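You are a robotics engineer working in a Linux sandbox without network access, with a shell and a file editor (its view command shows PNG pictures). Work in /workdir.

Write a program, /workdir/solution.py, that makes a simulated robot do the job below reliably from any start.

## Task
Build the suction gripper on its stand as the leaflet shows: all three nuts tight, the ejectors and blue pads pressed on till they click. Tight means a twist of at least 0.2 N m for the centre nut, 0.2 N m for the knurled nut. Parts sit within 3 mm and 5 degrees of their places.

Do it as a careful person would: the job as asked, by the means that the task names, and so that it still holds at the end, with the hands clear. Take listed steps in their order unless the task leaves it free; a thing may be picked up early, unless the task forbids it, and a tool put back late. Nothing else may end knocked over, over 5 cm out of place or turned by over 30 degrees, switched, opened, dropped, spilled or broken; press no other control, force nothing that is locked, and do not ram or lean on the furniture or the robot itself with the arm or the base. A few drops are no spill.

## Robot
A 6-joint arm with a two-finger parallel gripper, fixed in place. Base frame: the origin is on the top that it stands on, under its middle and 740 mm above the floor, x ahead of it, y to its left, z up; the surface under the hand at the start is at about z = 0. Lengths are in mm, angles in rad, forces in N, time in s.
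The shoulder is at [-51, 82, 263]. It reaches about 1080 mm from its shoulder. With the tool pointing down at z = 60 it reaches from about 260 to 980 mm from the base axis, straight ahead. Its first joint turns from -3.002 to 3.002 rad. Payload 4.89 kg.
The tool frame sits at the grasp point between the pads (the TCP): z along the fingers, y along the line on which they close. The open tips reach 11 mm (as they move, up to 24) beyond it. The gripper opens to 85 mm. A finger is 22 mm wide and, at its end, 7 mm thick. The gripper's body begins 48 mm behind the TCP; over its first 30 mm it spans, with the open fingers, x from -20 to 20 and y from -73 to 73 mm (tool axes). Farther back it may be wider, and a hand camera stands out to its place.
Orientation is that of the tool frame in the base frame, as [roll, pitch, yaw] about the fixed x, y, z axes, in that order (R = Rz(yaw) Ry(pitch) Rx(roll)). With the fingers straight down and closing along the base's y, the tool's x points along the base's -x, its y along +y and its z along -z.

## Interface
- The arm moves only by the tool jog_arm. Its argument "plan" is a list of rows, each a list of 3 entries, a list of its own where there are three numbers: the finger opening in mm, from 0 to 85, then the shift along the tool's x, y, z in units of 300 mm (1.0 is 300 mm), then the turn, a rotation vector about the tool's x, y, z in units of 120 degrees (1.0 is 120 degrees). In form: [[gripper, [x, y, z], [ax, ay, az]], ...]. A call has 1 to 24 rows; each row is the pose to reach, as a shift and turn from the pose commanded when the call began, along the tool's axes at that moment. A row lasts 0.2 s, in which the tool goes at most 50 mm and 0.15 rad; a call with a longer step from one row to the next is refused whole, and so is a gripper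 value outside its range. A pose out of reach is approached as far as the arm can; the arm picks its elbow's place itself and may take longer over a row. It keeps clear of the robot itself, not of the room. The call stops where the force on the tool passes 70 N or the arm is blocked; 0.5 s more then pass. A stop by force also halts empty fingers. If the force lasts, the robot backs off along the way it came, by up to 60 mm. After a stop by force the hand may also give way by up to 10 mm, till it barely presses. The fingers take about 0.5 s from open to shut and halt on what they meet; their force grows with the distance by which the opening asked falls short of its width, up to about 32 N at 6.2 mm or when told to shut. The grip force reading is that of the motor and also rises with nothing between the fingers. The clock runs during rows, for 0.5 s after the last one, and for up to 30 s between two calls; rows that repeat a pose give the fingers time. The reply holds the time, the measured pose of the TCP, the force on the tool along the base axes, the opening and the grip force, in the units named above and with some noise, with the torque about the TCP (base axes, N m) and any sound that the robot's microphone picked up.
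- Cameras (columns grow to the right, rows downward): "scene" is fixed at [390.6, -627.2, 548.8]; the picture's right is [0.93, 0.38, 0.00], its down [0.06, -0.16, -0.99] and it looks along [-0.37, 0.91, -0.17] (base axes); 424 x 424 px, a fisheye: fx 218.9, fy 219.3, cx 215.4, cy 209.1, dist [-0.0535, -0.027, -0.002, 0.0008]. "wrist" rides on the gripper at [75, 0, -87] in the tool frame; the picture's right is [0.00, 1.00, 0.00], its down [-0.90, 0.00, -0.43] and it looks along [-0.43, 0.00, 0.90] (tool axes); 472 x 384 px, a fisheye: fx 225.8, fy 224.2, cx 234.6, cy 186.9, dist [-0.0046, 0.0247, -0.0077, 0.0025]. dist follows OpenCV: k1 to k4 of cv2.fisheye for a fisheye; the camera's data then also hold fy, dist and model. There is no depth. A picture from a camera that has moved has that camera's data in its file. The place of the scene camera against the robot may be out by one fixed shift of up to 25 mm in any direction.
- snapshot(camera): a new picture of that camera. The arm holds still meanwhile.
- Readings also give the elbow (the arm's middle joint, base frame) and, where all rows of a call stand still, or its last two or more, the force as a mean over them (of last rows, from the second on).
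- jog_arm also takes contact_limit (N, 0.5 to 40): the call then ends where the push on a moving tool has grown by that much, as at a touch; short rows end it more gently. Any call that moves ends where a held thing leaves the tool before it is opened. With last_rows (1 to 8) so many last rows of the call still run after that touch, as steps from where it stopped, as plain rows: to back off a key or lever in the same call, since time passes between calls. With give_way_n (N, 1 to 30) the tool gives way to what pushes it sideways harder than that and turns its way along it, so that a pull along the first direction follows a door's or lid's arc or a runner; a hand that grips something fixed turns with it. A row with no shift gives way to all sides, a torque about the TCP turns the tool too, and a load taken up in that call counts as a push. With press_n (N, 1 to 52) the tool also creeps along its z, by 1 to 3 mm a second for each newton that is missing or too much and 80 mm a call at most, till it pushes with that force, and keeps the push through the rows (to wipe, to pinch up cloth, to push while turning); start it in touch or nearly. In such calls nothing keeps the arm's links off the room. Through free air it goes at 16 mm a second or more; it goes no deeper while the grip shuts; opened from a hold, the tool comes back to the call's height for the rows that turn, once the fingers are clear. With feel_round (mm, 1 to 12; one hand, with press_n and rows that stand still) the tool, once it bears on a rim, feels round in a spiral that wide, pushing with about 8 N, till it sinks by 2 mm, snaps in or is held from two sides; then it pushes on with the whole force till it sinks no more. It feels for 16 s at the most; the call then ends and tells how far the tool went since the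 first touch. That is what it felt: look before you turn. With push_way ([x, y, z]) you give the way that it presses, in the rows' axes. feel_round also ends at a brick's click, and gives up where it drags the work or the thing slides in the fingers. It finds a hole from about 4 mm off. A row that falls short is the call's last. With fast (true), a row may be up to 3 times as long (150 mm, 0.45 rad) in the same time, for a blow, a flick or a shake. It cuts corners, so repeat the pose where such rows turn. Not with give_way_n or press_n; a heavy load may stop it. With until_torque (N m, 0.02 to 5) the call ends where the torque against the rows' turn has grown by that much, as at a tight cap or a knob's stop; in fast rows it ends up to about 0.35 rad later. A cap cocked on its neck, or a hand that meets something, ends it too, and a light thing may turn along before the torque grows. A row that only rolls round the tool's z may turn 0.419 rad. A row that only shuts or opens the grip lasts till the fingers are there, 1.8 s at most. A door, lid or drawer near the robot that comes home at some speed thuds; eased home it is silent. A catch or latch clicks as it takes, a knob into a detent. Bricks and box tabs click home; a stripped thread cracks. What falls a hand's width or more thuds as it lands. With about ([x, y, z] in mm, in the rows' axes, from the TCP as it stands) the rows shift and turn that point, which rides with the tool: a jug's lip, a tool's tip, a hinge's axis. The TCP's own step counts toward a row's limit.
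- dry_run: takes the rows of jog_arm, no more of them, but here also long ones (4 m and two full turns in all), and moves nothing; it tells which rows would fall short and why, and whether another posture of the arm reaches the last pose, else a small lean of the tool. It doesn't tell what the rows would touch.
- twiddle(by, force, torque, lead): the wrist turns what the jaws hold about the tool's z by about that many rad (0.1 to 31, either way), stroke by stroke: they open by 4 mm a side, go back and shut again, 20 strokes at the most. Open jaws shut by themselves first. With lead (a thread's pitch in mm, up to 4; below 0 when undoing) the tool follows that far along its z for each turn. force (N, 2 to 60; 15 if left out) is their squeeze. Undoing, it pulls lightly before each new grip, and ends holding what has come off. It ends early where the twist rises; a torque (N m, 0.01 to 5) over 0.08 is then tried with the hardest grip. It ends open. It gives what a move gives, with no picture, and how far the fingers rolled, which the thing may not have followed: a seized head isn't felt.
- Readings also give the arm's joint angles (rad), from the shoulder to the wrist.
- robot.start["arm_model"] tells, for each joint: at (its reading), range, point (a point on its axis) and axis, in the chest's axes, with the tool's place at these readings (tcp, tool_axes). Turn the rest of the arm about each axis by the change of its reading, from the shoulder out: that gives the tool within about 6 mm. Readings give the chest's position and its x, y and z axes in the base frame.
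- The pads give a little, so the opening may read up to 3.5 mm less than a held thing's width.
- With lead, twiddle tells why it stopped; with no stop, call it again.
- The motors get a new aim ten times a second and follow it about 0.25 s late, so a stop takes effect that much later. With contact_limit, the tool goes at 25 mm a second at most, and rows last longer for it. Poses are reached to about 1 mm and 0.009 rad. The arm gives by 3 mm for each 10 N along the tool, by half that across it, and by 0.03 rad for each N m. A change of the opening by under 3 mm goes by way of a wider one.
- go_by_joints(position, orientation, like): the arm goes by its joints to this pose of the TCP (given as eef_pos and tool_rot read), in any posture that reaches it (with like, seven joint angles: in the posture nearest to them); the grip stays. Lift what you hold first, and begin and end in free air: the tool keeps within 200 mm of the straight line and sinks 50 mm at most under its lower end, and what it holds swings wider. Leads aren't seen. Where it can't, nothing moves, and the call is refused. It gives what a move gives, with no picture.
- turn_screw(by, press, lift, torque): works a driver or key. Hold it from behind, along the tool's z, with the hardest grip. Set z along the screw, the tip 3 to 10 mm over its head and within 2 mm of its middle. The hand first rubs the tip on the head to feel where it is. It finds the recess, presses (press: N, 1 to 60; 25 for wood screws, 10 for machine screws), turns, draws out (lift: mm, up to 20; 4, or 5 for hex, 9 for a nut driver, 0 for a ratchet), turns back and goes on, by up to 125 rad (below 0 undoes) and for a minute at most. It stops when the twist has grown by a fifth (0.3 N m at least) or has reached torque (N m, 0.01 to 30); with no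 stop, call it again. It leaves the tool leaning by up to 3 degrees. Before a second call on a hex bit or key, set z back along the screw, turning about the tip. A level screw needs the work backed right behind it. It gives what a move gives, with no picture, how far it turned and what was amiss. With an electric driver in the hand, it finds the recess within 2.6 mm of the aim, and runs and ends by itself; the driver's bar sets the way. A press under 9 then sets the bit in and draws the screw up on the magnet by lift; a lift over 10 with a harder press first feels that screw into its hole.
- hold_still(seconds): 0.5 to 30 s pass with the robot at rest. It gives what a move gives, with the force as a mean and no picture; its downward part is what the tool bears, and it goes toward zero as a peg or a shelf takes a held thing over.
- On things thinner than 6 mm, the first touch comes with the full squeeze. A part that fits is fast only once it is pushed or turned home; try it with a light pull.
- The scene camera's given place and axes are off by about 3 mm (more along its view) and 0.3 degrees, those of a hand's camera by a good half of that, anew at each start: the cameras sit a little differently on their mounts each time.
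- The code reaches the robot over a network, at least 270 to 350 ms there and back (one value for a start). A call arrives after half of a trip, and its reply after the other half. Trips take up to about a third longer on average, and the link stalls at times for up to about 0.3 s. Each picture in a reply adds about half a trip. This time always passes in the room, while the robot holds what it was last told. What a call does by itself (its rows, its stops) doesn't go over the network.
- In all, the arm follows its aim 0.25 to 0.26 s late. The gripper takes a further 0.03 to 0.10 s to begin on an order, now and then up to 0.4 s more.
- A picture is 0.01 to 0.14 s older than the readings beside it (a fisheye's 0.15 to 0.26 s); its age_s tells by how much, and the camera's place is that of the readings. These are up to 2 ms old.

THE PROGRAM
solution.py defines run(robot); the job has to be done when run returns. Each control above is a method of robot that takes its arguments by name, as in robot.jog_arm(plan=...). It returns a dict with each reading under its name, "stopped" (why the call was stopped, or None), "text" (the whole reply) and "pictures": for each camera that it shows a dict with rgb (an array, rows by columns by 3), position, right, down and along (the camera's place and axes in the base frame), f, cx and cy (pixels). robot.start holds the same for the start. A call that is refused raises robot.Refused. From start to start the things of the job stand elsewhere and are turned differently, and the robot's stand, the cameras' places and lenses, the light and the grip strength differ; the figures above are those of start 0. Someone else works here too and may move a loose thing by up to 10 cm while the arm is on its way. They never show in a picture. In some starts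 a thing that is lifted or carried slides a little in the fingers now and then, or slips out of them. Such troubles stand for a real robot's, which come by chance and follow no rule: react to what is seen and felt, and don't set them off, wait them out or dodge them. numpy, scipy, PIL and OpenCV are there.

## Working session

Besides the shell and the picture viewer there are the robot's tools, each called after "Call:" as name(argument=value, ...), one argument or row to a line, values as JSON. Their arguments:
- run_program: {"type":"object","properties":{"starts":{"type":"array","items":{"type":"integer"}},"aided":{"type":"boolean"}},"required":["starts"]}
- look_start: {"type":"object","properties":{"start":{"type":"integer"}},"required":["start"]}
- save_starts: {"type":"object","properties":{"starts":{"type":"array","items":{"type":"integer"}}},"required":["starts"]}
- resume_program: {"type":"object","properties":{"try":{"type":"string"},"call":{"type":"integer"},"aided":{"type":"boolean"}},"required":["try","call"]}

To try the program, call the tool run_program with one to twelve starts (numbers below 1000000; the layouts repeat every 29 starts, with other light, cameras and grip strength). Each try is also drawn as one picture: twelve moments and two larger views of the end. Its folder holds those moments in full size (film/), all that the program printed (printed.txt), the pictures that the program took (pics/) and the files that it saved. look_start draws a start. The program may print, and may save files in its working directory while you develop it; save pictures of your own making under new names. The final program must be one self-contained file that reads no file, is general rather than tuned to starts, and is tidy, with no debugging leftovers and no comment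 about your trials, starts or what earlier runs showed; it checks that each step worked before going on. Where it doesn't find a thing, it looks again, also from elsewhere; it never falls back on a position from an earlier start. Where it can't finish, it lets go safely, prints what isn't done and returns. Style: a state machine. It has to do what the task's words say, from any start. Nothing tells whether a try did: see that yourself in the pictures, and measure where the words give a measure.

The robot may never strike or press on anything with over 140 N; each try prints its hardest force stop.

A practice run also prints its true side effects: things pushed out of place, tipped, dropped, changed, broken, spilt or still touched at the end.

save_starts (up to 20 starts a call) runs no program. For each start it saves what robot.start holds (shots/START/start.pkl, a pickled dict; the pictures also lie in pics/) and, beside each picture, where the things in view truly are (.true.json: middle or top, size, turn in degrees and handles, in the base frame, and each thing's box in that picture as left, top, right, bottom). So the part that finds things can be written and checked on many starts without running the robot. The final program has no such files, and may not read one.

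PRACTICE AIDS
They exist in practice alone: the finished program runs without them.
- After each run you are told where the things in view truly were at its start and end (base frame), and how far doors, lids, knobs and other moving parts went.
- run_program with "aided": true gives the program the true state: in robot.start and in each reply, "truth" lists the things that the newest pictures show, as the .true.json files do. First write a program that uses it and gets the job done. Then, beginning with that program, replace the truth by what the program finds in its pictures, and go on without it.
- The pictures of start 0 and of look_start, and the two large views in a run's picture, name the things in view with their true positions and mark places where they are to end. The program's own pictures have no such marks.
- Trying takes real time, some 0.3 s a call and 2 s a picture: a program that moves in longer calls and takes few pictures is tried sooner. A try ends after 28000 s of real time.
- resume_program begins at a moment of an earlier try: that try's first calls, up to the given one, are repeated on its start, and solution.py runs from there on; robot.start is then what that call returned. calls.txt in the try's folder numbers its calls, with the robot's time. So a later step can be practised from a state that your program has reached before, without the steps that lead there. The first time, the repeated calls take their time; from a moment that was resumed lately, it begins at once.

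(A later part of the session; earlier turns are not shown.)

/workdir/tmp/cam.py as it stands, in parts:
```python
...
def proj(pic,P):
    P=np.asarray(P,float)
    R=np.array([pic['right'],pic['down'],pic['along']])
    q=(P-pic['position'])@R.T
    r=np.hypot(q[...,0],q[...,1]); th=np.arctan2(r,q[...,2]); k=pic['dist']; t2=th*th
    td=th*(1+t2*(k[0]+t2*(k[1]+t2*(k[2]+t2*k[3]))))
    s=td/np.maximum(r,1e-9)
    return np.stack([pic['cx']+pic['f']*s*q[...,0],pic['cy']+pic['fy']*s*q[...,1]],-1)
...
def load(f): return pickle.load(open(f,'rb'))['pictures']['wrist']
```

View /workdir/tmp/a.png

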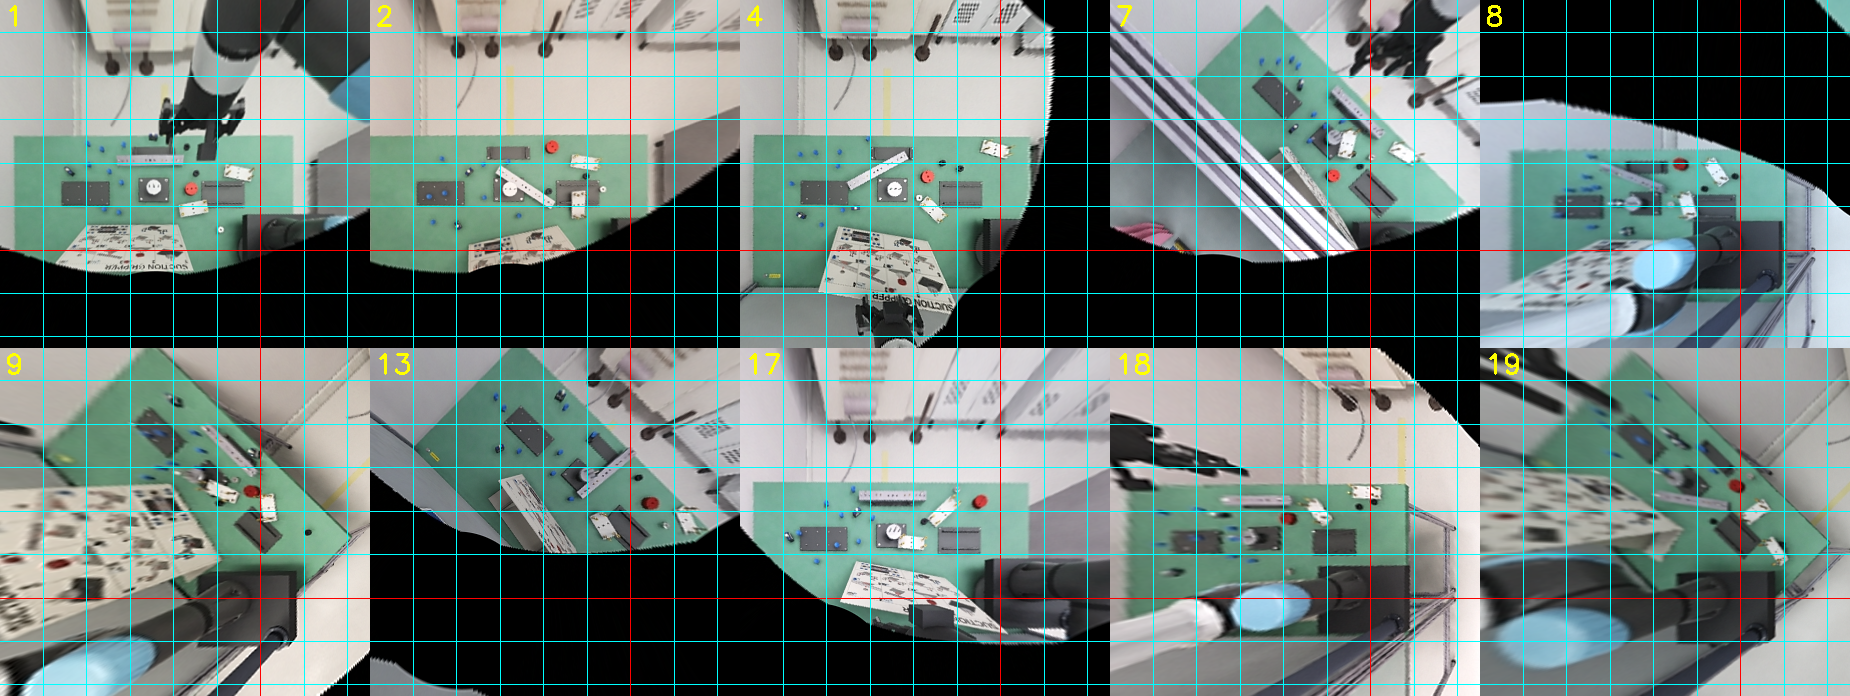

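```bash
cd /workdir; cat > dev/p1_geo.py <<'E'
"""Builds the suction gripper on its stand, in the order of the leaflet.

The hand camera finds the bench, the stand and the parts by fitting edge
models to its pictures.  Each part is fetched, measured in the fingers, put on
with force feedback and checked before the next one is begun.
Units: mm, rad, N, N m.  Poses are 4 x 4 matrices in the base frame.
"""
import itertools

import cv2
import numpy as np
from scipy.spatial.transform import Rotation

PI = np.pi
UP = np.array([0.0, 0.0, 1.0])


# ------------------------------------------------------------------ geometry

def unit(v):
    v = np.asarray(v, float)
    return v / np.maximum(np.linalg.norm(v, axis=-1, keepdims=True), 1e-12)


def wrap(angle, period=2 * PI):
    return (angle + period / 2) % period - period / 2


def heading(angle):
    return np.array([np.cos(angle), np.sin(angle), 0.0])


def turn(vector):
    return cv2.Rodrigues(np.asarray(vector, float))[0]


def turn_vector(R):
    return Rotation.from_matrix(R[:3, :3]).as_rotvec()


def pose(p=(0, 0, 0), R=np.eye(3)):
    T = np.eye(4)
    T[:3, :3], T[:3, 3] = R, p
    return T


def shift(x=0.0, y=0.0, z=0.0):
    return pose((x, y, z))


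def spin(x=0.0, y=0.0, z=0.0):
    return pose(R=turn((x, y, z)))


def level(p, yaw):
    return pose(p, turn((0, 0, yaw)))


def inverse(T):
    return pose(-T[:3, :3].T @ T[:3, 3], T[:3, :3].T)


def at(T, points):
    return np.asarray(points, float) @ T[:3, :3].T + T[:3, 3]


def nudged(T, step):
    """T shifted by step[:3] and turned by step[3:], both in its own axes."""
    return T @ pose(step[:3], turn(step[3:]))


def gap(A, B):
    """The step that takes A to B (the inverse of nudged)."""
    D = inverse(A) @ B
    return np.r_[D[:3, 3], turn_vector(D)]


def yaw_of(T):
    return np.arctan2(T[1, 0], T[0, 0])


def tilt_of(T):
    return np.arccos(np.clip(T[2, 2], -1, 1))


def apart(A, B):
    return np.linalg.norm(A[:3, 3] - B[:3, 3])


FLIP = spin(x=PI)


class Solid:
    """Boxes (x0, y0, z0, x1, y1, z1) and upright rods (x, y, z0, z1, r)."""

    def __init__(self, boxes=(), rods=()):
        boxes = np.array(boxes, float).reshape(-1, 6)
        rods = np.array(rods, float).reshape(-1, 5)
        rod_middle = np.c_[rods[:, :2], rods[:, 2:4].mean(1)]
        rod_half = np.c_[rods[:, 4], rods[:, 4], (rods[:, 3] - rods[:, 2]) / 2]
        self.middle = np.vstack([(boxes[:, :3] + boxes[:, 3:]) / 2, rod_middle])
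        self.half = np.vstack([np.abs(boxes[:, 3:] - boxes[:, :3]) / 2, rod_half])
        self.round = np.arange(len(self.middle)) >= len(boxes)
        self.radius = np.linalg.norm(np.abs(self.middle) + self.half, axis=1).max()

    def distances(self, points):
        """Signed distance from each point to each piece."""
        local = points[:, None] - self.middle
        q = np.abs(local) - self.half
        radial = np.hypot(local[..., 0], local[..., 1]) - self.half[:, 0]
        q[..., 0] = np.where(self.round, radial, q[..., 0])
        q[..., 1] = np.where(self.round, -1e6, q[..., 1])
        return np.linalg.norm(np.maximum(q, 0), axis=2) + np.minimum(q.max(2), 0)

    def hides(self, points, eye, margin=1.2):
        """Which points lie behind a piece as seen from the eye."""
        grow = np.where(self.distances(points) < margin + 0.3, -0.3, margin)
        half = self.half + grow[..., None]
        start = points[:, None] - self.middle
        way = (eye - points)[:, None] + 1e-7
        ends = np.stack([(-half - start) / way, (half - start) / way])
        first, last = ends.min(0).max(2), ends.max(0).min(2)
        a = (way[..., :2] ** 2).sum(2)
        b = (way[..., :2] * start[..., :2]).sum(2)
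        root = b * b - a * ((start[..., :2] ** 2).sum(2) - half[..., 0] ** 2)
        root_size = np.sqrt(np.maximum(root, 0))
        first = np.where(self.round, np.maximum(first, (-b - root_size) / a), first)
        last = np.where(self.round, np.minimum(last, (-b + root_size) / a), last)
        return ((first < last) & (last > 0) & (first < 1)).any(1)

    def skin(self, spacing):
        """Points on the surface, about that far apart."""
        points = []
        for middle, half, is_round in zip(self.middle, self.half, self.round):
            steps = [np.linspace(-1, 1, int(np.ceil(2 * h / spacing)) + 1) for h in half]
            grid = np.array(list(itertools.product(*steps)))
            grid = grid[np.abs(grid).max(1) > 0.999]
            if is_round:
                size = np.abs(grid[:, :2]).max(1, keepdims=True)
                grid[:, :2] = unit(grid[:, :2]) * size
            points.append(middle + grid * half)
        return np.vstack(points)


def block(half_x, half_y, z0, z1, x=0.0, y=0.0):
    return (x - half_x, y - half_y, z0, x + half_x, y + half_y, z1)


def tip_reach(opening):
    """How far the finger tips reach beyond the TCP at this opening."""
    return 24.3 - 57.15 * (1 - np.sqrt(1 - (opening / 114.3 - 0.1) ** 2))


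def gripper_solid(opening):
    """The fingers, their links and the palm, in the tool frame."""
    inner, tip = opening / 2, tip_reach(opening)
    boxes = [(-20, -45, -78, 20, 45, -48)]
    for side in (-1, 1):
        boxes += [(-11, side * inner, tip - 38, 11, side * (inner + 7.5), tip),
                  (-11, side * inner, tip - 38, 11, side * (inner + 14), tip - 20),
                  (-20, side * (inner - 2), tip - 58, 20, side * (inner + 30), tip - 38),
                  (-20, side * 10, -78, 20, side * max(inner + 31, 62), tip - 56)]
    return Solid(boxes)


class Kinematics:
    """The six-joint arm, with its lengths taken from the robot's own model."""

    def __init__(self, start):
        model = start["arm_model"]
        real = [0, 1, 3, 4, 5, 6]
        points = np.array(model["point"])[real] + start["chest position"]
        tcp = np.array(model["tcp"]) + start["chest position"]
        side = np.array(model["axis"][1])
        self.limits = np.array(model["range"])[real]
        self.hub = points[0]
        self.offsets = (points - self.hub) @ side
        links = np.diff(points, axis=0)
        links = np.linalg.norm(links - np.outer(links @ side, side), axis=1)
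        self.upper, self.fore = links[1:3]
        self.wrist = abs((points[5] - points[4]) @ model["axis"][5])
        self.hand = self.wrist_to_tcp(points[4], np.array(model["axis"][5]), tcp)

    @staticmethod
    def wrist_to_tcp(point, axis, tcp):
        return np.linalg.norm(np.cross(tcp - point, axis))

    def coordinates(self, T):
        """Pan, the wrist's reach and height, its pitch, its yaw and the roll."""
        z = T[:3, 2]
        centre = T[:3, 3] - self.hand * z - self.hub
        distance = np.hypot(*centre[:2])
        if distance < self.offsets[4] + 5:
            return None
        pan = np.arctan2(centre[1], centre[0]) - np.arcsin(self.offsets[4] / distance)
        out, side = heading(pan), heading(pan + PI / 2)
        pitch = np.arctan2(-z @ out, -z[2])
        back = np.sin(pitch) * UP - np.cos(pitch) * out
        roll = np.arctan2(T[:3, 0] @ np.cross(z, back), T[:3, 0] @ back)
        return np.array([pan, centre @ out, centre[2], pitch,
                         np.arccos(np.clip(z @ side, -1, 1)), roll])

    def tool(self, coordinates):
        pan, reach, height, pitch, yaw, roll = coordinates
        out, side = heading(pan), heading(pan + PI / 2)
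        back = np.sin(pitch) * UP - np.cos(pitch) * out
        z = np.cos(yaw) * side - np.sin(yaw) * (np.sin(pitch) * out + np.cos(pitch) * UP)
        x = np.cos(roll) * back + np.sin(roll) * np.cross(z, back)
        centre = self.hub + reach * out + self.offsets[4] * side + height * UP
        return pose(centre + self.hand * z, np.column_stack([x, np.cross(z, x), z]))

    def joints(self, T):
        """The joint angles for this tool pose, or None if it is out of reach."""
        coordinates = self.coordinates(T)
        if coordinates is None:
            return None
        pan, reach, height, pitch, yaw, roll = coordinates
        reach -= self.wrist * np.cos(pitch)
        height += self.wrist * np.sin(pitch)
        bend = (reach ** 2 + height ** 2 - self.upper ** 2 - self.fore ** 2) \
            / (2 * self.upper * self.fore)
        if abs(bend) > 1:
            return None
        elbow = np.arccos(bend)
        lift = np.arctan2(reach, height) - np.arctan2(
            self.fore * np.sin(elbow), self.upper + self.fore * bend)
        q = np.array([pan, lift, elbow, lift + elbow - pitch, yaw, roll])
        spare = np.array([0.05, 0.05, 0.04, 0.05, 0.05, 0.04])
        inside = (q > self.limits[:, 0] + spare) & (q < self.limits[:, 1] - spare)
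        return q if inside.all() and elbow > 0.22 and 0.3 < yaw < PI - 0.3 else None

    def spheres(self, q):
        """Centres and radii of spheres that cover the links up to the wrist."""
        out, side = heading(q[0]), heading(q[0] + PI / 2)

        def along(angle):
            return np.sin(angle) * out + np.cos(angle) * UP

        elbow = self.hub + self.upper * along(q[1])
        wrist = elbow + self.fore * along(q[1] + q[2])
        forward = along(q[1] + q[2] - q[3] + PI / 2)
        upper, fore, hand = (self.offsets[i] * side for i in (1, 2, 4))
        links = [(self.hub + upper + (elbow - self.hub) * 0.2, elbow + upper, 64),
                 (elbow + upper * 1.1, elbow + fore, 64), (elbow + fore, wrist + fore, 52),
                 (wrist - 20 * side, wrist + hand, 48),
                 (wrist + hand - 25 * forward, wrist + hand + self.wrist * forward, 48)]
        steps = np.linspace(0, 1, 7)[:, None]
        return (np.vstack([a + steps * (b - a) for a, b, _ in links]),
                np.repeat([r for _, _, r in links], len(steps)))
E
cat > dev/p2_vision.py <<'E'


# -------------------------------------------------------------------- vision

ANY = (0, 0, 0)
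LIGHT, DARK = (0.5, 0.3, 0.2), (-0.25, -0.5, -0.25)
RED, BLUE = (0.5, -0.7, -0.1), (-0.3, -0.5, 0.8)


class Shape:
    """A solid and the edges that it shows.  A cue is the mix of red, green and
    blue in which the inner side of an edge is the brighter one."""

    def __init__(self, boxes=(), rods=(), symmetry=2):
        self.solid = Solid(boxes, rods)
        self.symmetry = symmetry
        self.fixed = np.zeros((0, 12))
        self.flanks = []

    def _add(self, points, along, out, cue):
        columns = [np.broadcast_to(v, points.shape) for v in (points, along, out, cue)]
        self.fixed = np.vstack([self.fixed, np.hstack(columns)])
        return self

    def ring(self, z, radius, cue, x=0.0, y=0.0):
        count = int(np.clip(4 * radius, 14, 80))
        out = np.array([heading(2 * PI * i / count) for i in range(count)])
        return self._add((x, y, z) + radius * out, np.cross(UP, out), out, cue)

    def rim(self, z, half_x, half_y, cue):
        for out, depth, length in (((1, 0, 0), half_x, half_y), ((-1, 0, 0), half_x, half_y),
                                   ((0, 1, 0), half_y, half_x), ((0, -1, 0), half_y, half_x)):
            out = np.array(out, float)
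            along = np.cross(UP, out)
            steps = np.linspace(2 - length, length - 2, int(np.clip(length, 10, 50)))
            self._add(z * UP + depth * out + steps[:, None] * along, along, out, cue)
        return self

    def flank(self, z0, z1, radius, cue, x=0.0, y=0.0):
        count = max(3, int((z1 - z0) / 1.5))
        self.flanks += [(x, y, z, radius, *cue) for z in np.linspace(z0, z1, count)]
        return self

    def edges(self, eye):
        """Rows of point, tangent, outward direction and cue, seen from the eye."""
        rows = [self.fixed]
        if self.flanks:
            flanks = np.array(self.flanks)
            toward = (eye - flanks[:, :3]) * (1, 1, 0)
            ratio = flanks[:, 3:4] / np.maximum(np.linalg.norm(toward, axis=1, keepdims=True), 1e-6)
            seen = ratio[:, 0] < 0.4
            flanks, toward, ratio = flanks[seen], unit(toward[seen]), ratio[seen]
            for side in (-1, 1):
                out = ratio * toward + side * np.sqrt(1 - ratio ** 2) * np.cross(UP, toward)
                rows.append(np.hstack([flanks[:, :3] + flanks[:, 3:4] * out,
                                       np.broadcast_to(UP, out.shape), out, flanks[:, 4:]]))
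        return np.vstack(rows)


class View:
    """One fisheye picture.  mount is the correction of the camera's given pose."""

    def __init__(self, picture, tool=None, opening=85.0, mount=np.eye(4)):
        axes = np.column_stack([picture[k] for k in ("right", "down", "along")])
        self.given = pose(picture["position"], Rotation.from_matrix(axes).as_matrix())
        self.focal = np.array([picture["f"], picture["fy"]])
        self.centre = np.array([picture["cx"], picture["cy"]])
        self.dist = np.array(picture["dist"])
        self.rgb = np.asarray(picture["rgb"], np.uint8)
        self.tool, self.gripper = tool, gripper_solid(opening)
        self.remount(mount)
        self._slopes = None

    def remount(self, mount):
        self.pose = self.given @ mount
        self.eye = self.pose[:3, 3]

    def _stretch(self, angle):
        return np.polyval([*self.dist[::-1], 1], angle * angle)

    def project(self, points, camera=None):
        camera = self.pose if camera is None else camera
        q = (points - camera[:3, 3]) @ camera[:3, :3]
        radius = np.maximum(np.hypot(q[..., 0], q[..., 1]), 1e-9)
        angle = np.minimum(np.arctan2(radius, q[..., 2]), 1.45)
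        scale = angle * self._stretch(angle) / radius
        return self.centre + self.focal * q[..., :2] * scale[..., None]

    def rays(self, pixels):
        xy = (np.asarray(pixels, float) - self.centre) / self.focal
        radius = angle = np.maximum(np.linalg.norm(xy, axis=-1, keepdims=True), 1e-9)
        for _ in range(8):
            angle = radius / self._stretch(angle)
        return np.concatenate([xy * np.sin(angle) / radius, np.cos(angle)], -1) @ self.pose[:3, :3].T

    def on_plane(self, pixels, height):
        rays = self.rays(pixels)
        return self.eye + rays * (height - self.eye[2]) / np.minimum(rays[..., 2:], -1e-3)

    def in_frame(self, pixels, border=4):
        size = np.array(self.rgb.shape[1::-1])
        return ((pixels > border) & (pixels < size - 1 - border)).all(-1) \
            & (np.linalg.norm(pixels - self.centre, axis=-1) < size[0] / 2 - border)

    def sees(self, points, others=()):
        """Which points are in the picture and behind neither gripper nor others."""
        seen = self.in_frame(self.project(points))
        blockers = [(self.gripper, self.tool)] if self.tool is not None else []
        for solid, T in blockers + list(others):
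            if seen.any():
                back = inverse(T)
                seen[seen] = ~solid.hides(at(back, points[seen]), at(back, self.eye))
        return seen

    def colours(self, points):
        return self.sample(self.rgb, self.project(points)).astype(float)

    @staticmethod
    def sample(image, pixels):
        grid = pixels.reshape(-1, pixels.shape[-2], 2).astype(np.float32)
        values = cv2.remap(image, grid, None, cv2.INTER_CUBIC, borderMode=cv2.BORDER_REPLICATE)
        return values.reshape(pixels.shape[:-1] + image.shape[2:])

    def contrast(self, pixels, normals, cues):
        """Edge strength at pixels (n, m, 2) across normals (n, 2), in grey levels a pixel."""
        if self._slopes is None:
            smooth = cv2.GaussianBlur(self.rgb.astype(np.float32), (0, 0), 0.5)
            self._slopes = [cv2.Scharr(smooth, -1, *d, scale=1 / 32) for d in ((1, 0), (0, 1))]
        slope = sum(self.sample(s, pixels) * normals[:, None, i, None]
                    for i, s in enumerate(self._slopes))
        return np.where(cues.any(1)[:, None], -np.einsum("nmc,nc->nm", slope, cues),
                        np.sqrt((slope ** 2).mean(2)))


class Outline:
    """The edges of a shape that one view should show, and where it shows them."""

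    def __init__(self, shape, T, view, others=()):
        rows = shape.edges(at(inverse(T), view.eye))
        rows = rows[view.sees(at(T, rows[:, :3]), [(shape.solid, T), *others])]
        self.view, self.points, self.cues = view, rows[:, :3], rows[:, 9:]
        self.pixels = view.project(at(T, self.points))
        along = unit(view.project(at(T, self.points + 0.2 * rows[:, 3:6])) - self.pixels)
        out = view.project(at(T, self.points + 0.2 * rows[:, 6:9])) - self.pixels
        normals = along[:, ::-1] * (1, -1)
        self.normals = normals * np.where((normals * out).sum(1) < 0, -1, 1)[:, None]
        self.found, self.weights = self.pixels, np.zeros(len(rows))

    def search(self, reach):
        """Looks that many pixels to each side of every point for its edge."""
        if not len(self.points):
            return self
        steps = np.arange(-reach - 0.5, reach + 0.51, 0.25)
        strength = self.view.contrast(self.pixels[:, None] + steps[:, None] * self.normals[:, None],
                                      self.normals, self.cues)
        before, here, after = strength[:, :-2], strength[:, 1:-1], strength[:, 2:]
        peaks = np.where((here >= before) & (here > after), np.maximum(here, 0), 0)
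        best = (peaks * np.exp(-0.7 * (steps[1:-1] / reach) ** 2)).argmax(1)
        rows = np.arange(len(best))
        before, here, after = before[rows, best], here[rows, best], after[rows, best]
        fine = np.clip(0.5 * (after - before) / np.maximum(2 * here - before - after, 1e-6), -1, 1)
        self.found = self.pixels + (steps[1:-1][best] + 0.25 * fine)[:, None] * self.normals
        self.weights = np.clip((peaks[rows, best] - 2.5) / 8, 0, 1)
        return self

    def misses(self, T, camera=None):
        return ((self.view.project(at(T, self.points), camera) - self.found) * self.normals).sum(1)


def solve(misses, weights, size, scale, prior=None):
    """Robust least squares for a step of that size.  misses(step) is in pixels;
    prior(step) adds terms in standard deviations."""
    step = np.zeros(size)
    prior = prior or (lambda s: np.zeros(0))
    for _ in range(4):
        now = np.r_[misses(step) / 0.5, prior(step)]
        slopes = np.column_stack([np.r_[misses(step + d) / 0.5, prior(step + d)] - now
                                  for d in 1e-4 * np.eye(size)]) / 1e-4
        trust = np.ones(len(now))
        trust[:len(weights)] = weights / (1 + (0.5 * now[:len(weights)] / scale) ** 2) ** 2
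        step -= np.linalg.solve(slopes.T @ (trust[:, None] * slopes) + 1e-6 * np.eye(size),
                                slopes.T @ (trust * now))
    return step


LOOSE = np.array([20, 20, 20, 0.3, 0.3, 0.3])


def fit(shape, T, views, others=(), spread=LOOSE, reaches=(5, 3, 2, 1.5), anchor=None):
    """The pose near T at which the shape's edges lie on those in the views, and
    the share of its edges that were found there."""
    anchor = T if anchor is None else anchor
    for reach in reaches:
        outlines = [Outline(shape, T, view, others).search(reach) for view in views]
        weights = np.concatenate([o.weights for o in outlines])
        if weights.sum() < 6:
            return T, 0.0
        off = gap(anchor, T)
        T = nudged(T, solve(lambda s: np.concatenate([o.misses(nudged(T, s)) for o in outlines]),
                            weights, 6, 0.55 * reach, lambda s: (off + s) / spread))
    return T, agreement(shape, T, views, others)


def agreement(shape, T, views, others=()):
    outlines = [Outline(shape, T, view, others).search(1.5) for view in views]
    hits = np.concatenate([np.minimum(2 * o.weights, 1) * (np.abs(o.misses(T)) < 0.8)
                           for o in outlines])
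    return hits.sum() / max(len(hits), 25)
E
cat > tmp/lib.py <<'E'
import sys,pickle,glob,os,json
exec(''.join(open(f).read() for f in sorted(glob.glob('/workdir/dev/p[1-8]_*.py'))))
np.set_printoptions(precision=2,suppress=True,linewidth=170)
def old_view(f,mount=np.eye(4),opening=85):
    pic=pickle.load(open(f,'rb'))['pictures']['wrist']
    v=View(pic,None,opening,mount)
    a=np.arctan2(0.43,0.9028)
    CAM=pose([74.9,-0.9,-87.4],np.array([[0,1,0],[-np.cos(a),0,-np.sin(a)],[-np.sin(a),0,np.cos(a)]]).T)
    v.tool=v.given@inverse(CAM); return v
def draw(view,items,S=4,half=(70,60),centre=None,others=()):
    c=view.project(items[0][1][:3,3] if centre is None else np.array(centre,float)); x0=int(c[0]-half[0]); y0=int(c[1]-half[1])
    M=np.array([[S,0,-(x0-0.5)*S-0.5],[0,S,-(y0-0.5)*S-0.5]],float)
    im=cv2.warpAffine(view.rgb[:,:,::-1].copy(),M,(int(2*half[0]*S),int(2*half[1]*S)),flags=cv2.INTER_CUBIC)
    for shape,T in items:
        o=Outline(shape,T,view,others).search(1.5); m=o.misses(T) if len(o.points) else []
        for p,w,e in zip(o.pixels,o.weights,m):
            q=M@[p[0],p[1],1]
            cv2.circle(im,(int(q[0]*16),int(q[1]*16)),18,(0,255,255) if (w>0.25 and abs(e)<0.8) else (255,0,255),-1,cv2.LINE_AA,4)
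    return im
def grid(ims,n,out='/workdir/tmp/a.png'):
    ims=list(ims)
    while len(ims)%n: ims.append(np.zeros_like(ims[0]))
    cv2.imwrite(out,np.vstack([np.hstack(ims[i:i+n]) for i in range(0,len(ims),n)]))
E
cat > tmp/t.py <<'E'
exec(open('/workdir/tmp/lib.py').read())
d=pickle.load(open('shots/0/start.pkl','rb')); K=Kinematics(d)
print(K.hub,K.offsets,K.upper,K.fore,K.wrist,K.hand)
T=pose([322.6, 465.5, 291.6],Rotation.from_euler('xyz',[3.136, -1.408, -2.25]).as_matrix()); print(K.joints(T),[0.829, 0.995, 0.742, 0.328, 1.627, -0.01], gap(K.tool(K.coordinates(T)),T))
ims=[]
for n in ['beam1','beamend1','beamend2']:
    v=old_view(f'runs/006_start1/{n}.pkl')
    im=draw(v,[],S=3,half=(100,95),centre=v.on_plane([235,190],0))
    ims.append(im)
grid(ims,3)
E
sed -i 's/self.wrist = abs((points\[5\] - points\[4\]) @ model\["axis"\]\[5\])/self.wrist = abs((points[5] - points[4]) @ model["axis"][5])/' dev/p1_geo.py; python3 tmp/t.py
```

```text
[ 60.    0.  262.8] [  0.   138.     6.98   7.   134.06 134.01] 425.0065539734351 392.0121803830392 100.06087000000001 242.12610116406043
[ 0.83  0.99  0.74  0.33  1.63 -0.01] [0.829, 0.995, 0.742, 0.328, 1.627, -0.01] [ 0.  0.  0. -0.  0. -0.]
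```

View /workdir/tmp/a.png

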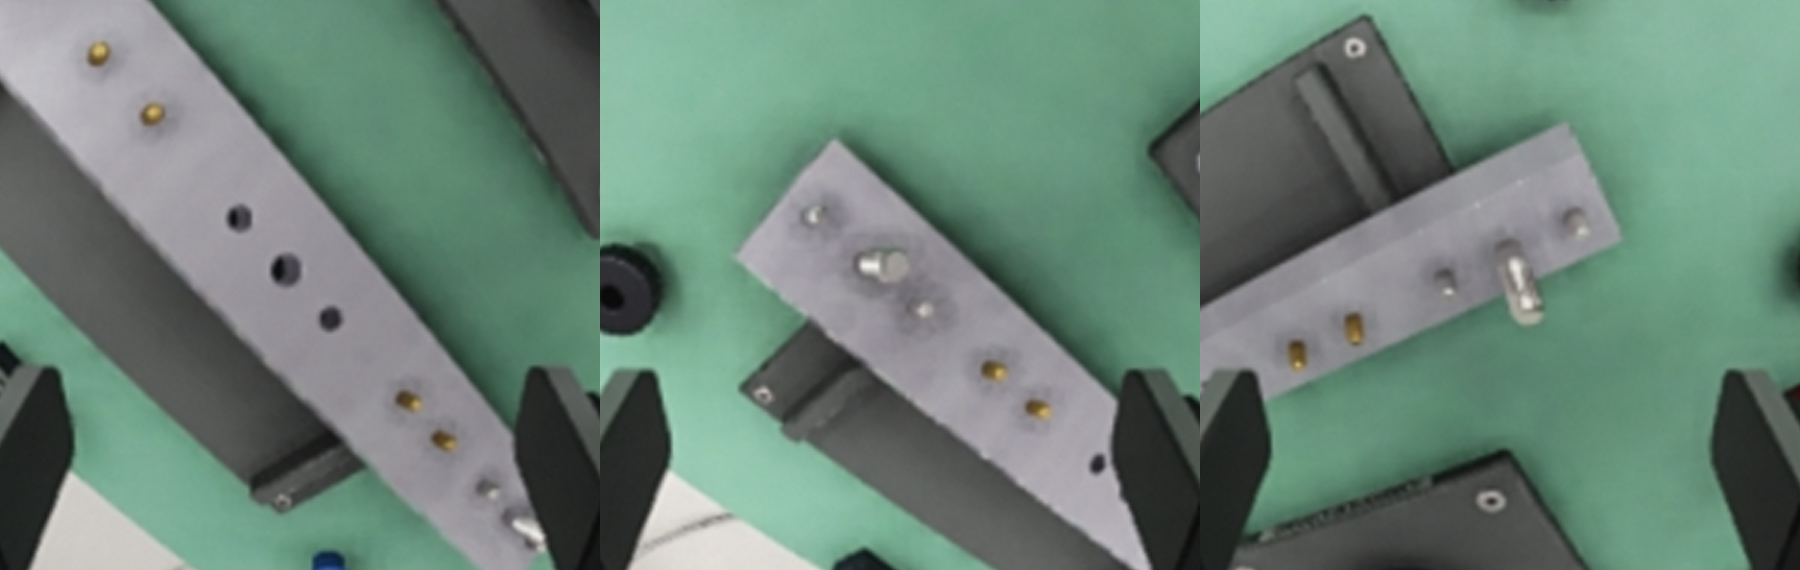

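```bash
cd /workdir; cat > tmp/dims.py <<'E'
exec(open('/workdir/tmp/lib.py').read())
def stand(d):
    s=Shape([block(d['hx'],d['hy'],0,d['h'])],[(0,0,0,d['zd'],20),(0,0,d['zd']-8,d['zd'],d['rd']),(0,0,0,d['zs'],4),(19,0,0,77,3),(-19,0,0,77,3)])
    s.rim(d['h'],d['hx'],d['hy'],DARK).ring(d['zd'],d['rd'],LIGHT)
    for a in(-1,1):
        for b in (-1,1): s.ring(d['zw'],d['rw'],LIGHT,a*d['sx'],b*d['sy'])
    return s
def adapter(d):
    s=Shape([],[(0,0,0,20,d['r'])]).ring(20,d['r'],RED).ring(20,d['r0'],(-1,0,0))
    for a in(-1,1): s.ring(20,d['r1'],(-1,0,0),a*d['x'],0)
    return s
def plate(d):
    s=Shape([block(d['hx'],d['hy'],0,6)],[(a*17,b*50,6,42,7) for a in(-1,1) for b in(-1,1)]).rim(6,d['hx'],d['hy'],LIGHT).ring(6,d['r0'],DARK)
    for a in(-1,1): s.ring(6,d['r1'],DARK,a*d['x'],0)
    return s
def beam(d):
    s=Shape([block(d['hx'],d['hy'],0,12)],[(a*123,0,12,35,4) for a in(-1,1)]).rim(12,d['hx'],d['hy'],(0.5,0,0.5)).ring(12,d['r0'],DARK)
    for a in(-1,1): s.ring(12,d['r1'],DARK,a*d['x'],0)
    return s
def knut(d): return Shape([],[(0,0,0,15,d['r'])]).ring(15,d['r'],DARK).ring(15,d['r0'],DARK)
def pad(d): return Shape([],[(0,0,19,21,d['r'])]).ring(21,d['r'],BLUE)
V=lambda *ns:[old_view(f'runs/006_start1/{n}{k}.pkl') for n in ns for k in range(3)]
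Rb=level([0,0,0],np.radians(91))@spin(x=np.radians(-32)); 
items=[[stand,dict(hx=68,hy=53,h=10,zd=41,rd=31.5,zs=93,zw=11,rw=4.5,sx=57,sy=42),['hx','hy','zd','rd','zw','rw','sx','sy'],level([275.5,498.6,0],PI/2),V('stand')],
 [adapter,dict(r=28,r0=4.5,r1=3.4,x=19),None,level([277,330,0],np.radians(95)),V('adapter')],
 [plate,dict(hx=28,hy=62,r0=4.5,r1=3.4,x=19),None,level([351,112.3,1.5],np.radians(168)),V('plate')],
 [beam,dict(hx=150,hy=20,r0=4.5,r1=3.4,x=19),None,None,V('beam','beamend')],
 [knut,dict(r=14,r0=4.5),None,level([469,349,0],0),V('knut')],
 [pad,dict(r=10),None,level([479,635,0],0),V('pad')]]
best=None
for sg in(-1,1):
    T=level([401,516,25],np.radians(91))@spin(x=sg*np.radians(32))@shift(z=-17.5)
    T,q=fit(beam(items[3][1]),T,items[3][4]); print(sg,q)
    if best is None or q>best[0]: best=(q,T)
items[3][3]=best[1]
mount=np.eye(4); intr=np.zeros(4)
for reach in (5,4,3,2,1.5,1.5):
    obs=[]
    for f,d,keys,T,views in items:
        sh=f(d); L=[]
        for v in views:
            v.remount(mount); o=Outline(sh,T,v).search(reach)
            idx=np.array([np.argmin(np.abs(sh.fixed[:,:3]-p).sum(1)) for p in o.points],int); L.append((o,idx))
        obs.append(L)
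    W=np.concatenate([o.weights for L in obs for o,_ in L])
    def unpack(s):
        m=nudged(mount,s[:6]); k=6; out=[]
        for f,d,keys,T,views in items:
            keys=keys or list(d); T2=nudged(T,s[k:k+6]); k+=6
            d2=dict(d); 
            for key in keys: d2[key]+=s[k]; k+=1
            out.append((d2,T2))
        return m,out,k
    cache={}
    def miss(s):
        m,out,_=unpack(s); r=[]
        for it,(d2,T2),L in zip(items,out,obs):
            key=(it[0],tuple(d2.values()))
            if key not in cache: cache[key]=it[0](d2)
            sh=cache[key]
            if len(sh.fixed)!=len(it[0](it[1]).fixed): sh=it[0](it[1])
            for o,idx in L:
                o.points=sh.fixed[idx,:3]; r.append(o.misses(T2,o.view.given@m))
        return np.concatenate(r)
    n=unpack(np.zeros(200))[2]
    def prior(s):
        m,out,_=unpack(s); return np.r_[s/5,gap(np.eye(4),m)/[1.5,1.5,1.5,.004,.004,.004],[out[i][1][2,3]/0.1 for i in (0,1)],np.concatenate([out[i][1][:2,2]/0.001 for i in(0,1,4,5)])]
    s=solve(miss,W,n,0.55*reach,prior); r=miss(s); mount,out,_=unpack(s)
    for it,(d2,T2) in zip(items,out): it[1]=d2; it[3]=T2
    print(reach,np.median(np.abs(r[W>0.5])),gap(np.eye(4),mount)*[1,1,1,57,57,57])
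for f,d,keys,T,views in items: print(f.__name__,{k:round(float(v),2) for k,v in d.items()},T[:3,3],np.degrees([yaw_of(T),tilt_of(T)]))
pickle.dump((mount,{f.__name__:T for f,d,keys,T,views in items}),open('tmp/cal1.pkl','wb'))
for it in items:
    for v in it[4]: v.remount(mount)
grid([draw(it[4][k],[(it[0](it[1]),it[3])],S=3,half=(90,80)) for it,k in [(items[0],0),(items[0],2),(items[2],1),(items[3],1),(items[3],5),(items[1],1)]],3)
E
time python3 tmp/dims.py
```

```text
-1 0.43148068746195867
1 0.25543282993991795
5 0.5749738390921404 [ 1.84 -1.36  1.   -0.67  0.08  0.07]
4 0.23820251881400908 [ 2.38  0.95 -1.17 -0.23 -0.08  0.19]
3 0.23683185328623468 [ 2.51  0.95 -1.14 -0.23 -0.11  0.23]
2 0.22069357450158333 [ 2.51  1.   -1.1  -0.21 -0.11  0.24]
1.5 0.19755474516841845 [ 2.44  0.95 -1.11 -0.23 -0.1   0.24]
1.5 0.19855078301235757 [ 2.44  0.94 -1.11 -0.23 -0.1   0.24]
stand {'hx': 69.99, 'hy': 55.32, 'h': 10.0, 'zd': 50.39, 'rd': 31.26, 'zs': 93.0, 'zw': 13.57, 'rw': 4.67, 'sx': 56.76, 'sy': 41.94} [275.34 499.16  -0.18] [89.82  0.09]
adapter {'r': 27.9, 'r0': 4.04, 'r1': 3.05, 'x': 19.14} [277.47 328.92   0.18] [94.74  0.04]
plate {'hx': 28.0, 'hy': 62.0, 'r0': 4.5, 'r1': 3.4, 'x': 19.0} [350.63 112.83   5.1 ] [168.13   3.81]
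beam {'hx': 149.78, 'hy': 20.07, 'r0': 4.23, 'r1': 3.26, 'x': 18.97} [410.45 514.9   11.28] [90.37 31.04]
knut {'r': 16.27, 'r0': 5.06} [469.01 347.84   0.64] [-120.84    0.  ]
pad {'r': 13.2} [479.01 634.34  -2.92] [62.64  0.  ]
real	0m32.198s
user	0m34.519s
sys	0m0.395s
```

View /workdir/tmp/a.png

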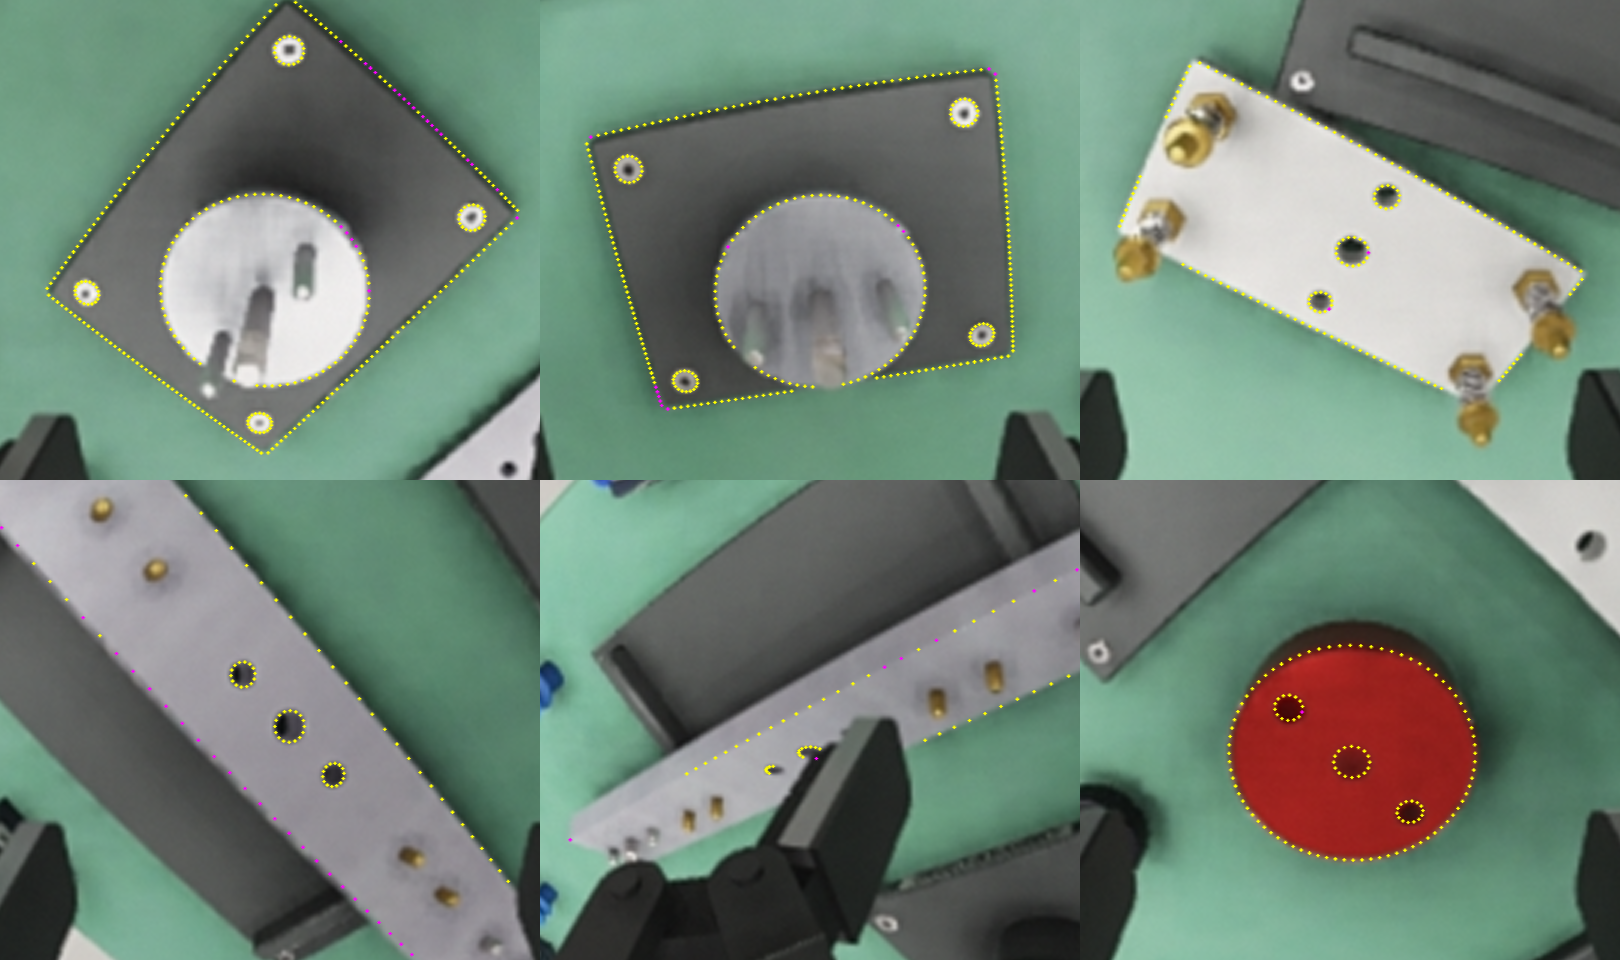

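```bash
cd /workdir; cat > dev/p4_hand.py <<'E'


# -------------------------------------------------------------------- motion

def between(A, B, step=45.0, angle=0.135):
    """Poses on the straight way from A (left out) to B."""
    way, vector = B[:3, 3] - A[:3, 3], gap(A, B)[3:]
    count = int(max(np.linalg.norm(way) / step, np.linalg.norm(vector) / angle)) + 1
    return [pose(A[:3, 3] + way * f, A[:3, :3] @ turn(vector * f))
            for f in np.arange(1, count + 1) / count]


class Hand:
    """The robot's controls in terms of poses.  Every move starts from the measured pose."""

    def __init__(self, robot):
        self.robot = robot
        self.opening = 85.0
        self.mount = np.eye(4)
        self.note(robot.start)
        self.first_view = View(robot.start["pictures"]["wrist"], self.T, self.width)
        self.given_camera = inverse(self.T) @ self.first_view.given

    def note(self, reply):
        self.reply = reply
        self.T = pose(reply["eef_pos"], Rotation.from_euler("xyz", reply["tool_rot"]).as_matrix())
        self.force = np.array(reply.get("mean force", reply["wrist_force"]), float)
        self.width = reply["width"]
        return reply

    def rows(self, poses):
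        steps = [gap(self.T, T) for T in poses]
        return [[float(self.opening), (s[:3] / 300).tolist(), (s[3:] / (2 * PI / 3)).tolist()]
                for s in steps]

    def follow(self, poses, **options):
        """Goes through the poses; returns why it was stopped, or None."""
        while poses:
            count = 1
            while count < min(24, len(poses)) and np.linalg.norm(gap(self.T, poses[count])[3:]) < 2.8:
                count += 1
            batch = between(self.T, poses[0], 49, 0.148) + poses[1:count]
            batch, poses = batch[:24], batch[24:] + poses[count:]
            self.note(self.robot.jog_arm(plan=self.rows(batch), **options))
            if self.reply["stopped"]:
                return self.reply["stopped"]
        return None

    def line(self, T, step=45.0, **options):
        return self.follow(between(self.T, T, step), **options)

    def grip(self, opening):
        self.opening = float(np.clip(opening, 0, 85))
        self.follow([self.T])

    def rest(self, seconds=0.5):
        self.note(self.robot.hold_still(seconds=seconds))

    def look(self):
        picture = self.robot.snapshot(camera="wrist")["pictures"]["wrist"]
        view = View(picture, None, self.width, self.mount)
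        view.tool = view.given @ inverse(self.given_camera)
        return view
E
cat > dev/e3.py <<'E'
def run(robot):
    np.set_printoptions(precision=2,suppress=True,linewidth=170)
    H=Hand(robot); sc=np.array([1,1,1,1000,1000,1000])
    G=level([180,740,150],PI*1.2)@FLIP
    def rep(n,G): print(n,gap(G,H.T)*sc,H.force,H.reply['time_s'])
    H.line(level([200,700,330],PI*1.2)@FLIP)
    G=level([250,720,150],PI*1.2)@FLIP
    H.line(G); rep('big',G)
    for i in range(3): H.rest(); rep('rest',G)
    for i in range(4): H.line(G); rep('corr',G)
    H.rest(); rep('rest',G)
    G=G@shift(0,0,40); H.line(G); rep('down40',G); H.rest(); rep('rest',G); H.line(G); rep('corr',G); H.rest(); rep('rest',G)
    G=G@shift(0,0,20); H.line(G,step=5); rep('down20slow',G); H.rest(); rep('rest',G)
    G=G@shift(0,0,20); H.line(G,contact_limit=5); rep('down20cl',G); H.rest(); rep('rest',G)
    for i in range(3):
        G=G@shift(0.5,0,0); H.line(G); rep('x.5',G)
    G=G@spin(z=0.01); H.line(G); rep('rz',G)
    G=G@spin(z=1.0); H.line(G); rep('rz1',G); H.rest(); rep('rest',G)
    for w in (70,40,20,0):
        H.grip(w); print(w,H.width,H.reply['grip_force'],H.reply['time_s']); rep('grip',G)
        G0=H.T
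        H.line(pose([*H.T[:2,3],30],H.T[:3,:3]))
        s=H.line(pose([*H.T[:2,3],5],H.T[:3,:3]),step=1.5,contact_limit=3); print(s,H.T[2,3],H.force,tip_reach(H.width)); H.rest(); print(H.T[2,3],H.force)
        H.line(G0); rep('back',G0)
    print(H.reply['text'])
E
cat > mk.sh <<'E'
#!/bin/bash
cd /workdir; cat dev/p[1-8]_*.py "$@" > solution.py; python3 -m py_compile solution.py; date
E
chmod +x mk.sh; ./mk.sh dev/e3.py
```

```text
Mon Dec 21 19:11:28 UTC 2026
```

Call:
run_program(
  starts=[1],
)

```text
start 1: the program ran to its end; ended at 58 s after 44 calls; force stops 0; side effects: none; picture: runs/007_start1/film.png
truly, at the start (base frame, mm): flange adapter middle [277.0, 330.0, 10.0], turned 95.0 degrees; cross beam middle [401.0, 516.0, 25.0], turned 91.0 degrees; pad plate middle [352.0, 113.0, 23.0], turned 168.0 degrees; pad plate middle [188.0, 323.0, 29.0], turned 10.0 degrees; centre nut middle [92.0, 196.0, 8.0], turned 55.0 degrees; knurled nut middle [349.0, 306.0, 8.0], turned 102.0 degrees; knurled nut middle [469.0, 349.0, 8.0], turned 150.0 degrees; vacuum ejector middle [359.0, 883.0, 18.0], turned -133.0 degrees; vacuum ejector middle [513.0, 501.0, 18.0], turned 84.0 degrees; suction pad middle [458.0, 735.0, 11.0], turned -12.0 degrees; suction pad middle [389.0, 795.0, 11.0], turned 136.0 degrees; suction pad middle [483.0, 798.0, 11.0], turned -127.0 degrees; suction pad middle [479.0, 635.0, 11.0], turned 47.0 degrees; suction pad middle [307.0, 646.0, 11.0], turned -15.0 degrees; suction pad middle [358.0, 701.0, 11.0], turned -63.0 degrees; suction pad middle [172.0, 659.0, 11.0], turned 75.0 degrees
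truly, at the end (base frame, mm): flange adapter middle [277.0, 330.0, 10.0], turned 95.0 degrees; cross beam middle [401.0, 516.0, 25.0], turned 91.0 degrees; pad plate middle [352.0, 113.0, 23.0], turned 168.0 degrees; pad plate middle [188.0, 323.0, 29.0], turned 10.0 degrees; centre nut middle [92.0, 196.0, 8.0], turned 55.0 degrees; knurled nut middle [349.0, 306.0, 8.0], turned 102.0 degrees; vacuum ejector middle [359.0, 883.0, 18.0], turned -133.0 degrees; suction pad middle [458.0, 735.0, 11.0], turned -12.0 degrees; suction pad middle [389.0, 795.0, 11.0], turned 136.0 degrees; suction pad middle [172.0, 659.0, 11.0], turned 75.0 degrees; suction pad middle [187.0, 725.0, 11.0], turned 92.0 degrees; leaflet middle [19.0, 599.0, 133.0], turned 90.0 degrees
1.2  -1.6   5.    1.73] [-1.2 -0.1 -0.4] 21.3
rest [ 0.03  0.64 -1.4  -1.6   4.    1.73] [-0.09 -0.23  0.05] 22.6
down20cl [-0.1  -1.06 -0.4  -2.59 -3.    1.72] [ 0.   0.5 -0.2] 24.3
rest [-0.07 -0.92 -0.5  -2.59 -3.    1.72] [ 0.04 -0.11 -0.03] 25.6
x.5 [ 0.57 -0.46  0.9  -2.59 -3.    1.72] [0.2 0.7 0.3] 26.6
x.5 [-0.16 -0.13 -0.1   4.59  2.    1.72] [-0.1 -0.1 -0.9] 27.6
x.5 [ 0.01  0.48 -0.2   4.59  2.    1.72] [-1.   0.7 -0.6] 28.7
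rz [-0.77 -0.32 -0.1  -1.61 -2.99 -8.28] [-0.9 -0.2  0.3] 29.7
rz1 [ 0.13  0.36 -0.5  -3.6   3.    1.92] [-0.4 -0.3 -0.1] 32.1
rest [ 0.19  0.23 -0.1  -3.59  4.   -1.08] [-0.08  0.05  0.04] 33.4
70 70.4 0.1 34.6
grip [ 0.19  0.23  0.   -3.59  4.   -1.08] [-0.22  0.19 -0.04] 34.6
stopped in row 7: the force on the tool changed by as much as was asked; the commanded pose now lies on the row's line, as far along as the tool got 24.1 [0.3 0.4 1.9] 16.0463216919228
24.1 [ 0.17 -0.02  0.73]
back [-0.2  -1.32 -0.01  0.    0.    0.  ] [-0.2  0.4  0.3] 40.4
40 40.0 0.0 41.6
grip [ 0.11 -1.03  0.2  -3.59  4.   -1.08] [-0.2  -0.08 -0.05] 41.6
stopped in row 2: the force on the tool changed by as much as was asked; the commanded pose now lies on the row's line, as far along as the tool got 30.3 [ 0.  -0.5  0. ] 22.485894995924664
30.3 [-0.17 -0.23  0.55]
back [-0.19 -1.    0.3   0.    0.    0.  ] [-0.4 -0.7 -0.2] 46.3
20 20.2 0.1 47.5
grip [-0.1  -1.81  0.6  -3.59  4.    0.92] [-0.17 -0.16 -0.03] 47.5
stopped in row 3: the force on the tool changed by as much as was asked; the commanded pose now lies on the row's line, as far along as the tool got 32.3 [-0.3  0.2  0.9] 24.139132955327547
32.3 [-0.02  0.4   0.23]
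back [-0.04 -0.1   1.1   0.    0.    0.  ] [ 0.4  0.6 -0.4] 52.2
0 0.0 18.4 53.4
grip [-0.13 -1.91  1.2  -3.59  4.    0.92] [-0.02 -0.01 -0.15] 53.4
stopped in row 2: the force on the tool changed by as much as was asked; the commanded pose now lies on the row's line, as far along as the tool got 32.0 [ 0.9 -0.9  0.9] 24.013532030643333
32.2 [-0.13  0.06  0.28]
back [-0.28  0.65  1.4  -0.99  0.01 -2.  ] [-0.1  0.1  0.1] 58.0
time_s: 58.0
eef_pos: [248.7, 717.8, 67.4]
tool_rot: [3.137, -0.004, 2.761]
wrist_force: [-0.1, 0.1, 0.1]
moment: [0.01, 0.02, -0.01]
width: 0.0
grip_force: 18.3
joint angles: [1.131, 0.841, 0.0, 1.379, 2.225, 1.566, 1.511]
elbow: [191.8, 291.6, 547.3]
joints allow a turn about the tool's z of: [1.396, -4.538]
chest position: [0.1, -0.1, 262.9]
chest axes: [[1.0, 0.0, 0.0], [0.0, 1.0, 0.0], [0.0, 0.0, 1.0]]
```

```bash
cd /workdir; head -16 runs/007_start1/printed.txt
```

```text
big [-0.33  0.63  1.1  -3.57  7.01 -5.26] [-0.6 -0.2  0.8] 5.4
rest [-0.41  0.57  1.1  -3.57  7.01 -5.26] [-0.16 -0.15 -0.13] 6.7
rest [-0.41  0.57  1.1  -3.57  7.01 -5.26] [ 0.14 -0.31 -0.11] 8.1
rest [-0.41  0.57  1.1  -3.57  7.01 -5.26] [ 0.14 -0.04 -0.02] 9.4
corr [ 0.4  -0.21  0.    1.6  -2.    3.73] [0.5 0.  0.4] 10.4
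corr [ 0.56  1.27  0.    1.6  -2.    3.73] [ 0.4 -0.5 -0.4] 11.4
corr [ 0.2  -0.1   0.1   1.59 -2.   -5.27] [ 0.8  0.  -1. ] 12.4
corr [ 0.04 -0.22  0.2  -3.6   4.99  3.73] [-0.4 -0.2  1.2] 13.5
rest [ 0.3   0.1   0.1  -1.6   3.    1.73] [-0.08 -0.29  0.31] 14.8
down40 [-0.22 -0.04  1.5  -1.59  5.   -0.27] [-0.5  0.2  0.1] 15.8
rest [-0.3  -0.1   1.3  -1.6   3.    1.73] [0.09 0.02 0.03] 17.1
corr [ 0.45  0.57 -0.8   3.57 -4.02 -9.27] [-0.3  0.7 -0.6] 18.2
rest [ 0.45  0.57 -0.7   3.58 -4.01 -7.27] [0.04 0.17 0.39] 19.5
down20slow [ 0.03  0.64 -1.2  -1.6   5.    1.73] [-1.2 -0.1 -0.4] 21.3
rest [ 0.03  0.64 -1.4  -1.6   4.    1.73] [-0.09 -0.23  0.05] 22.6
down20cl [-0.1  -1.06 -0.4  -2.59 -3.    1.72] [ 0.   0.5 -0.2] 24.3
```

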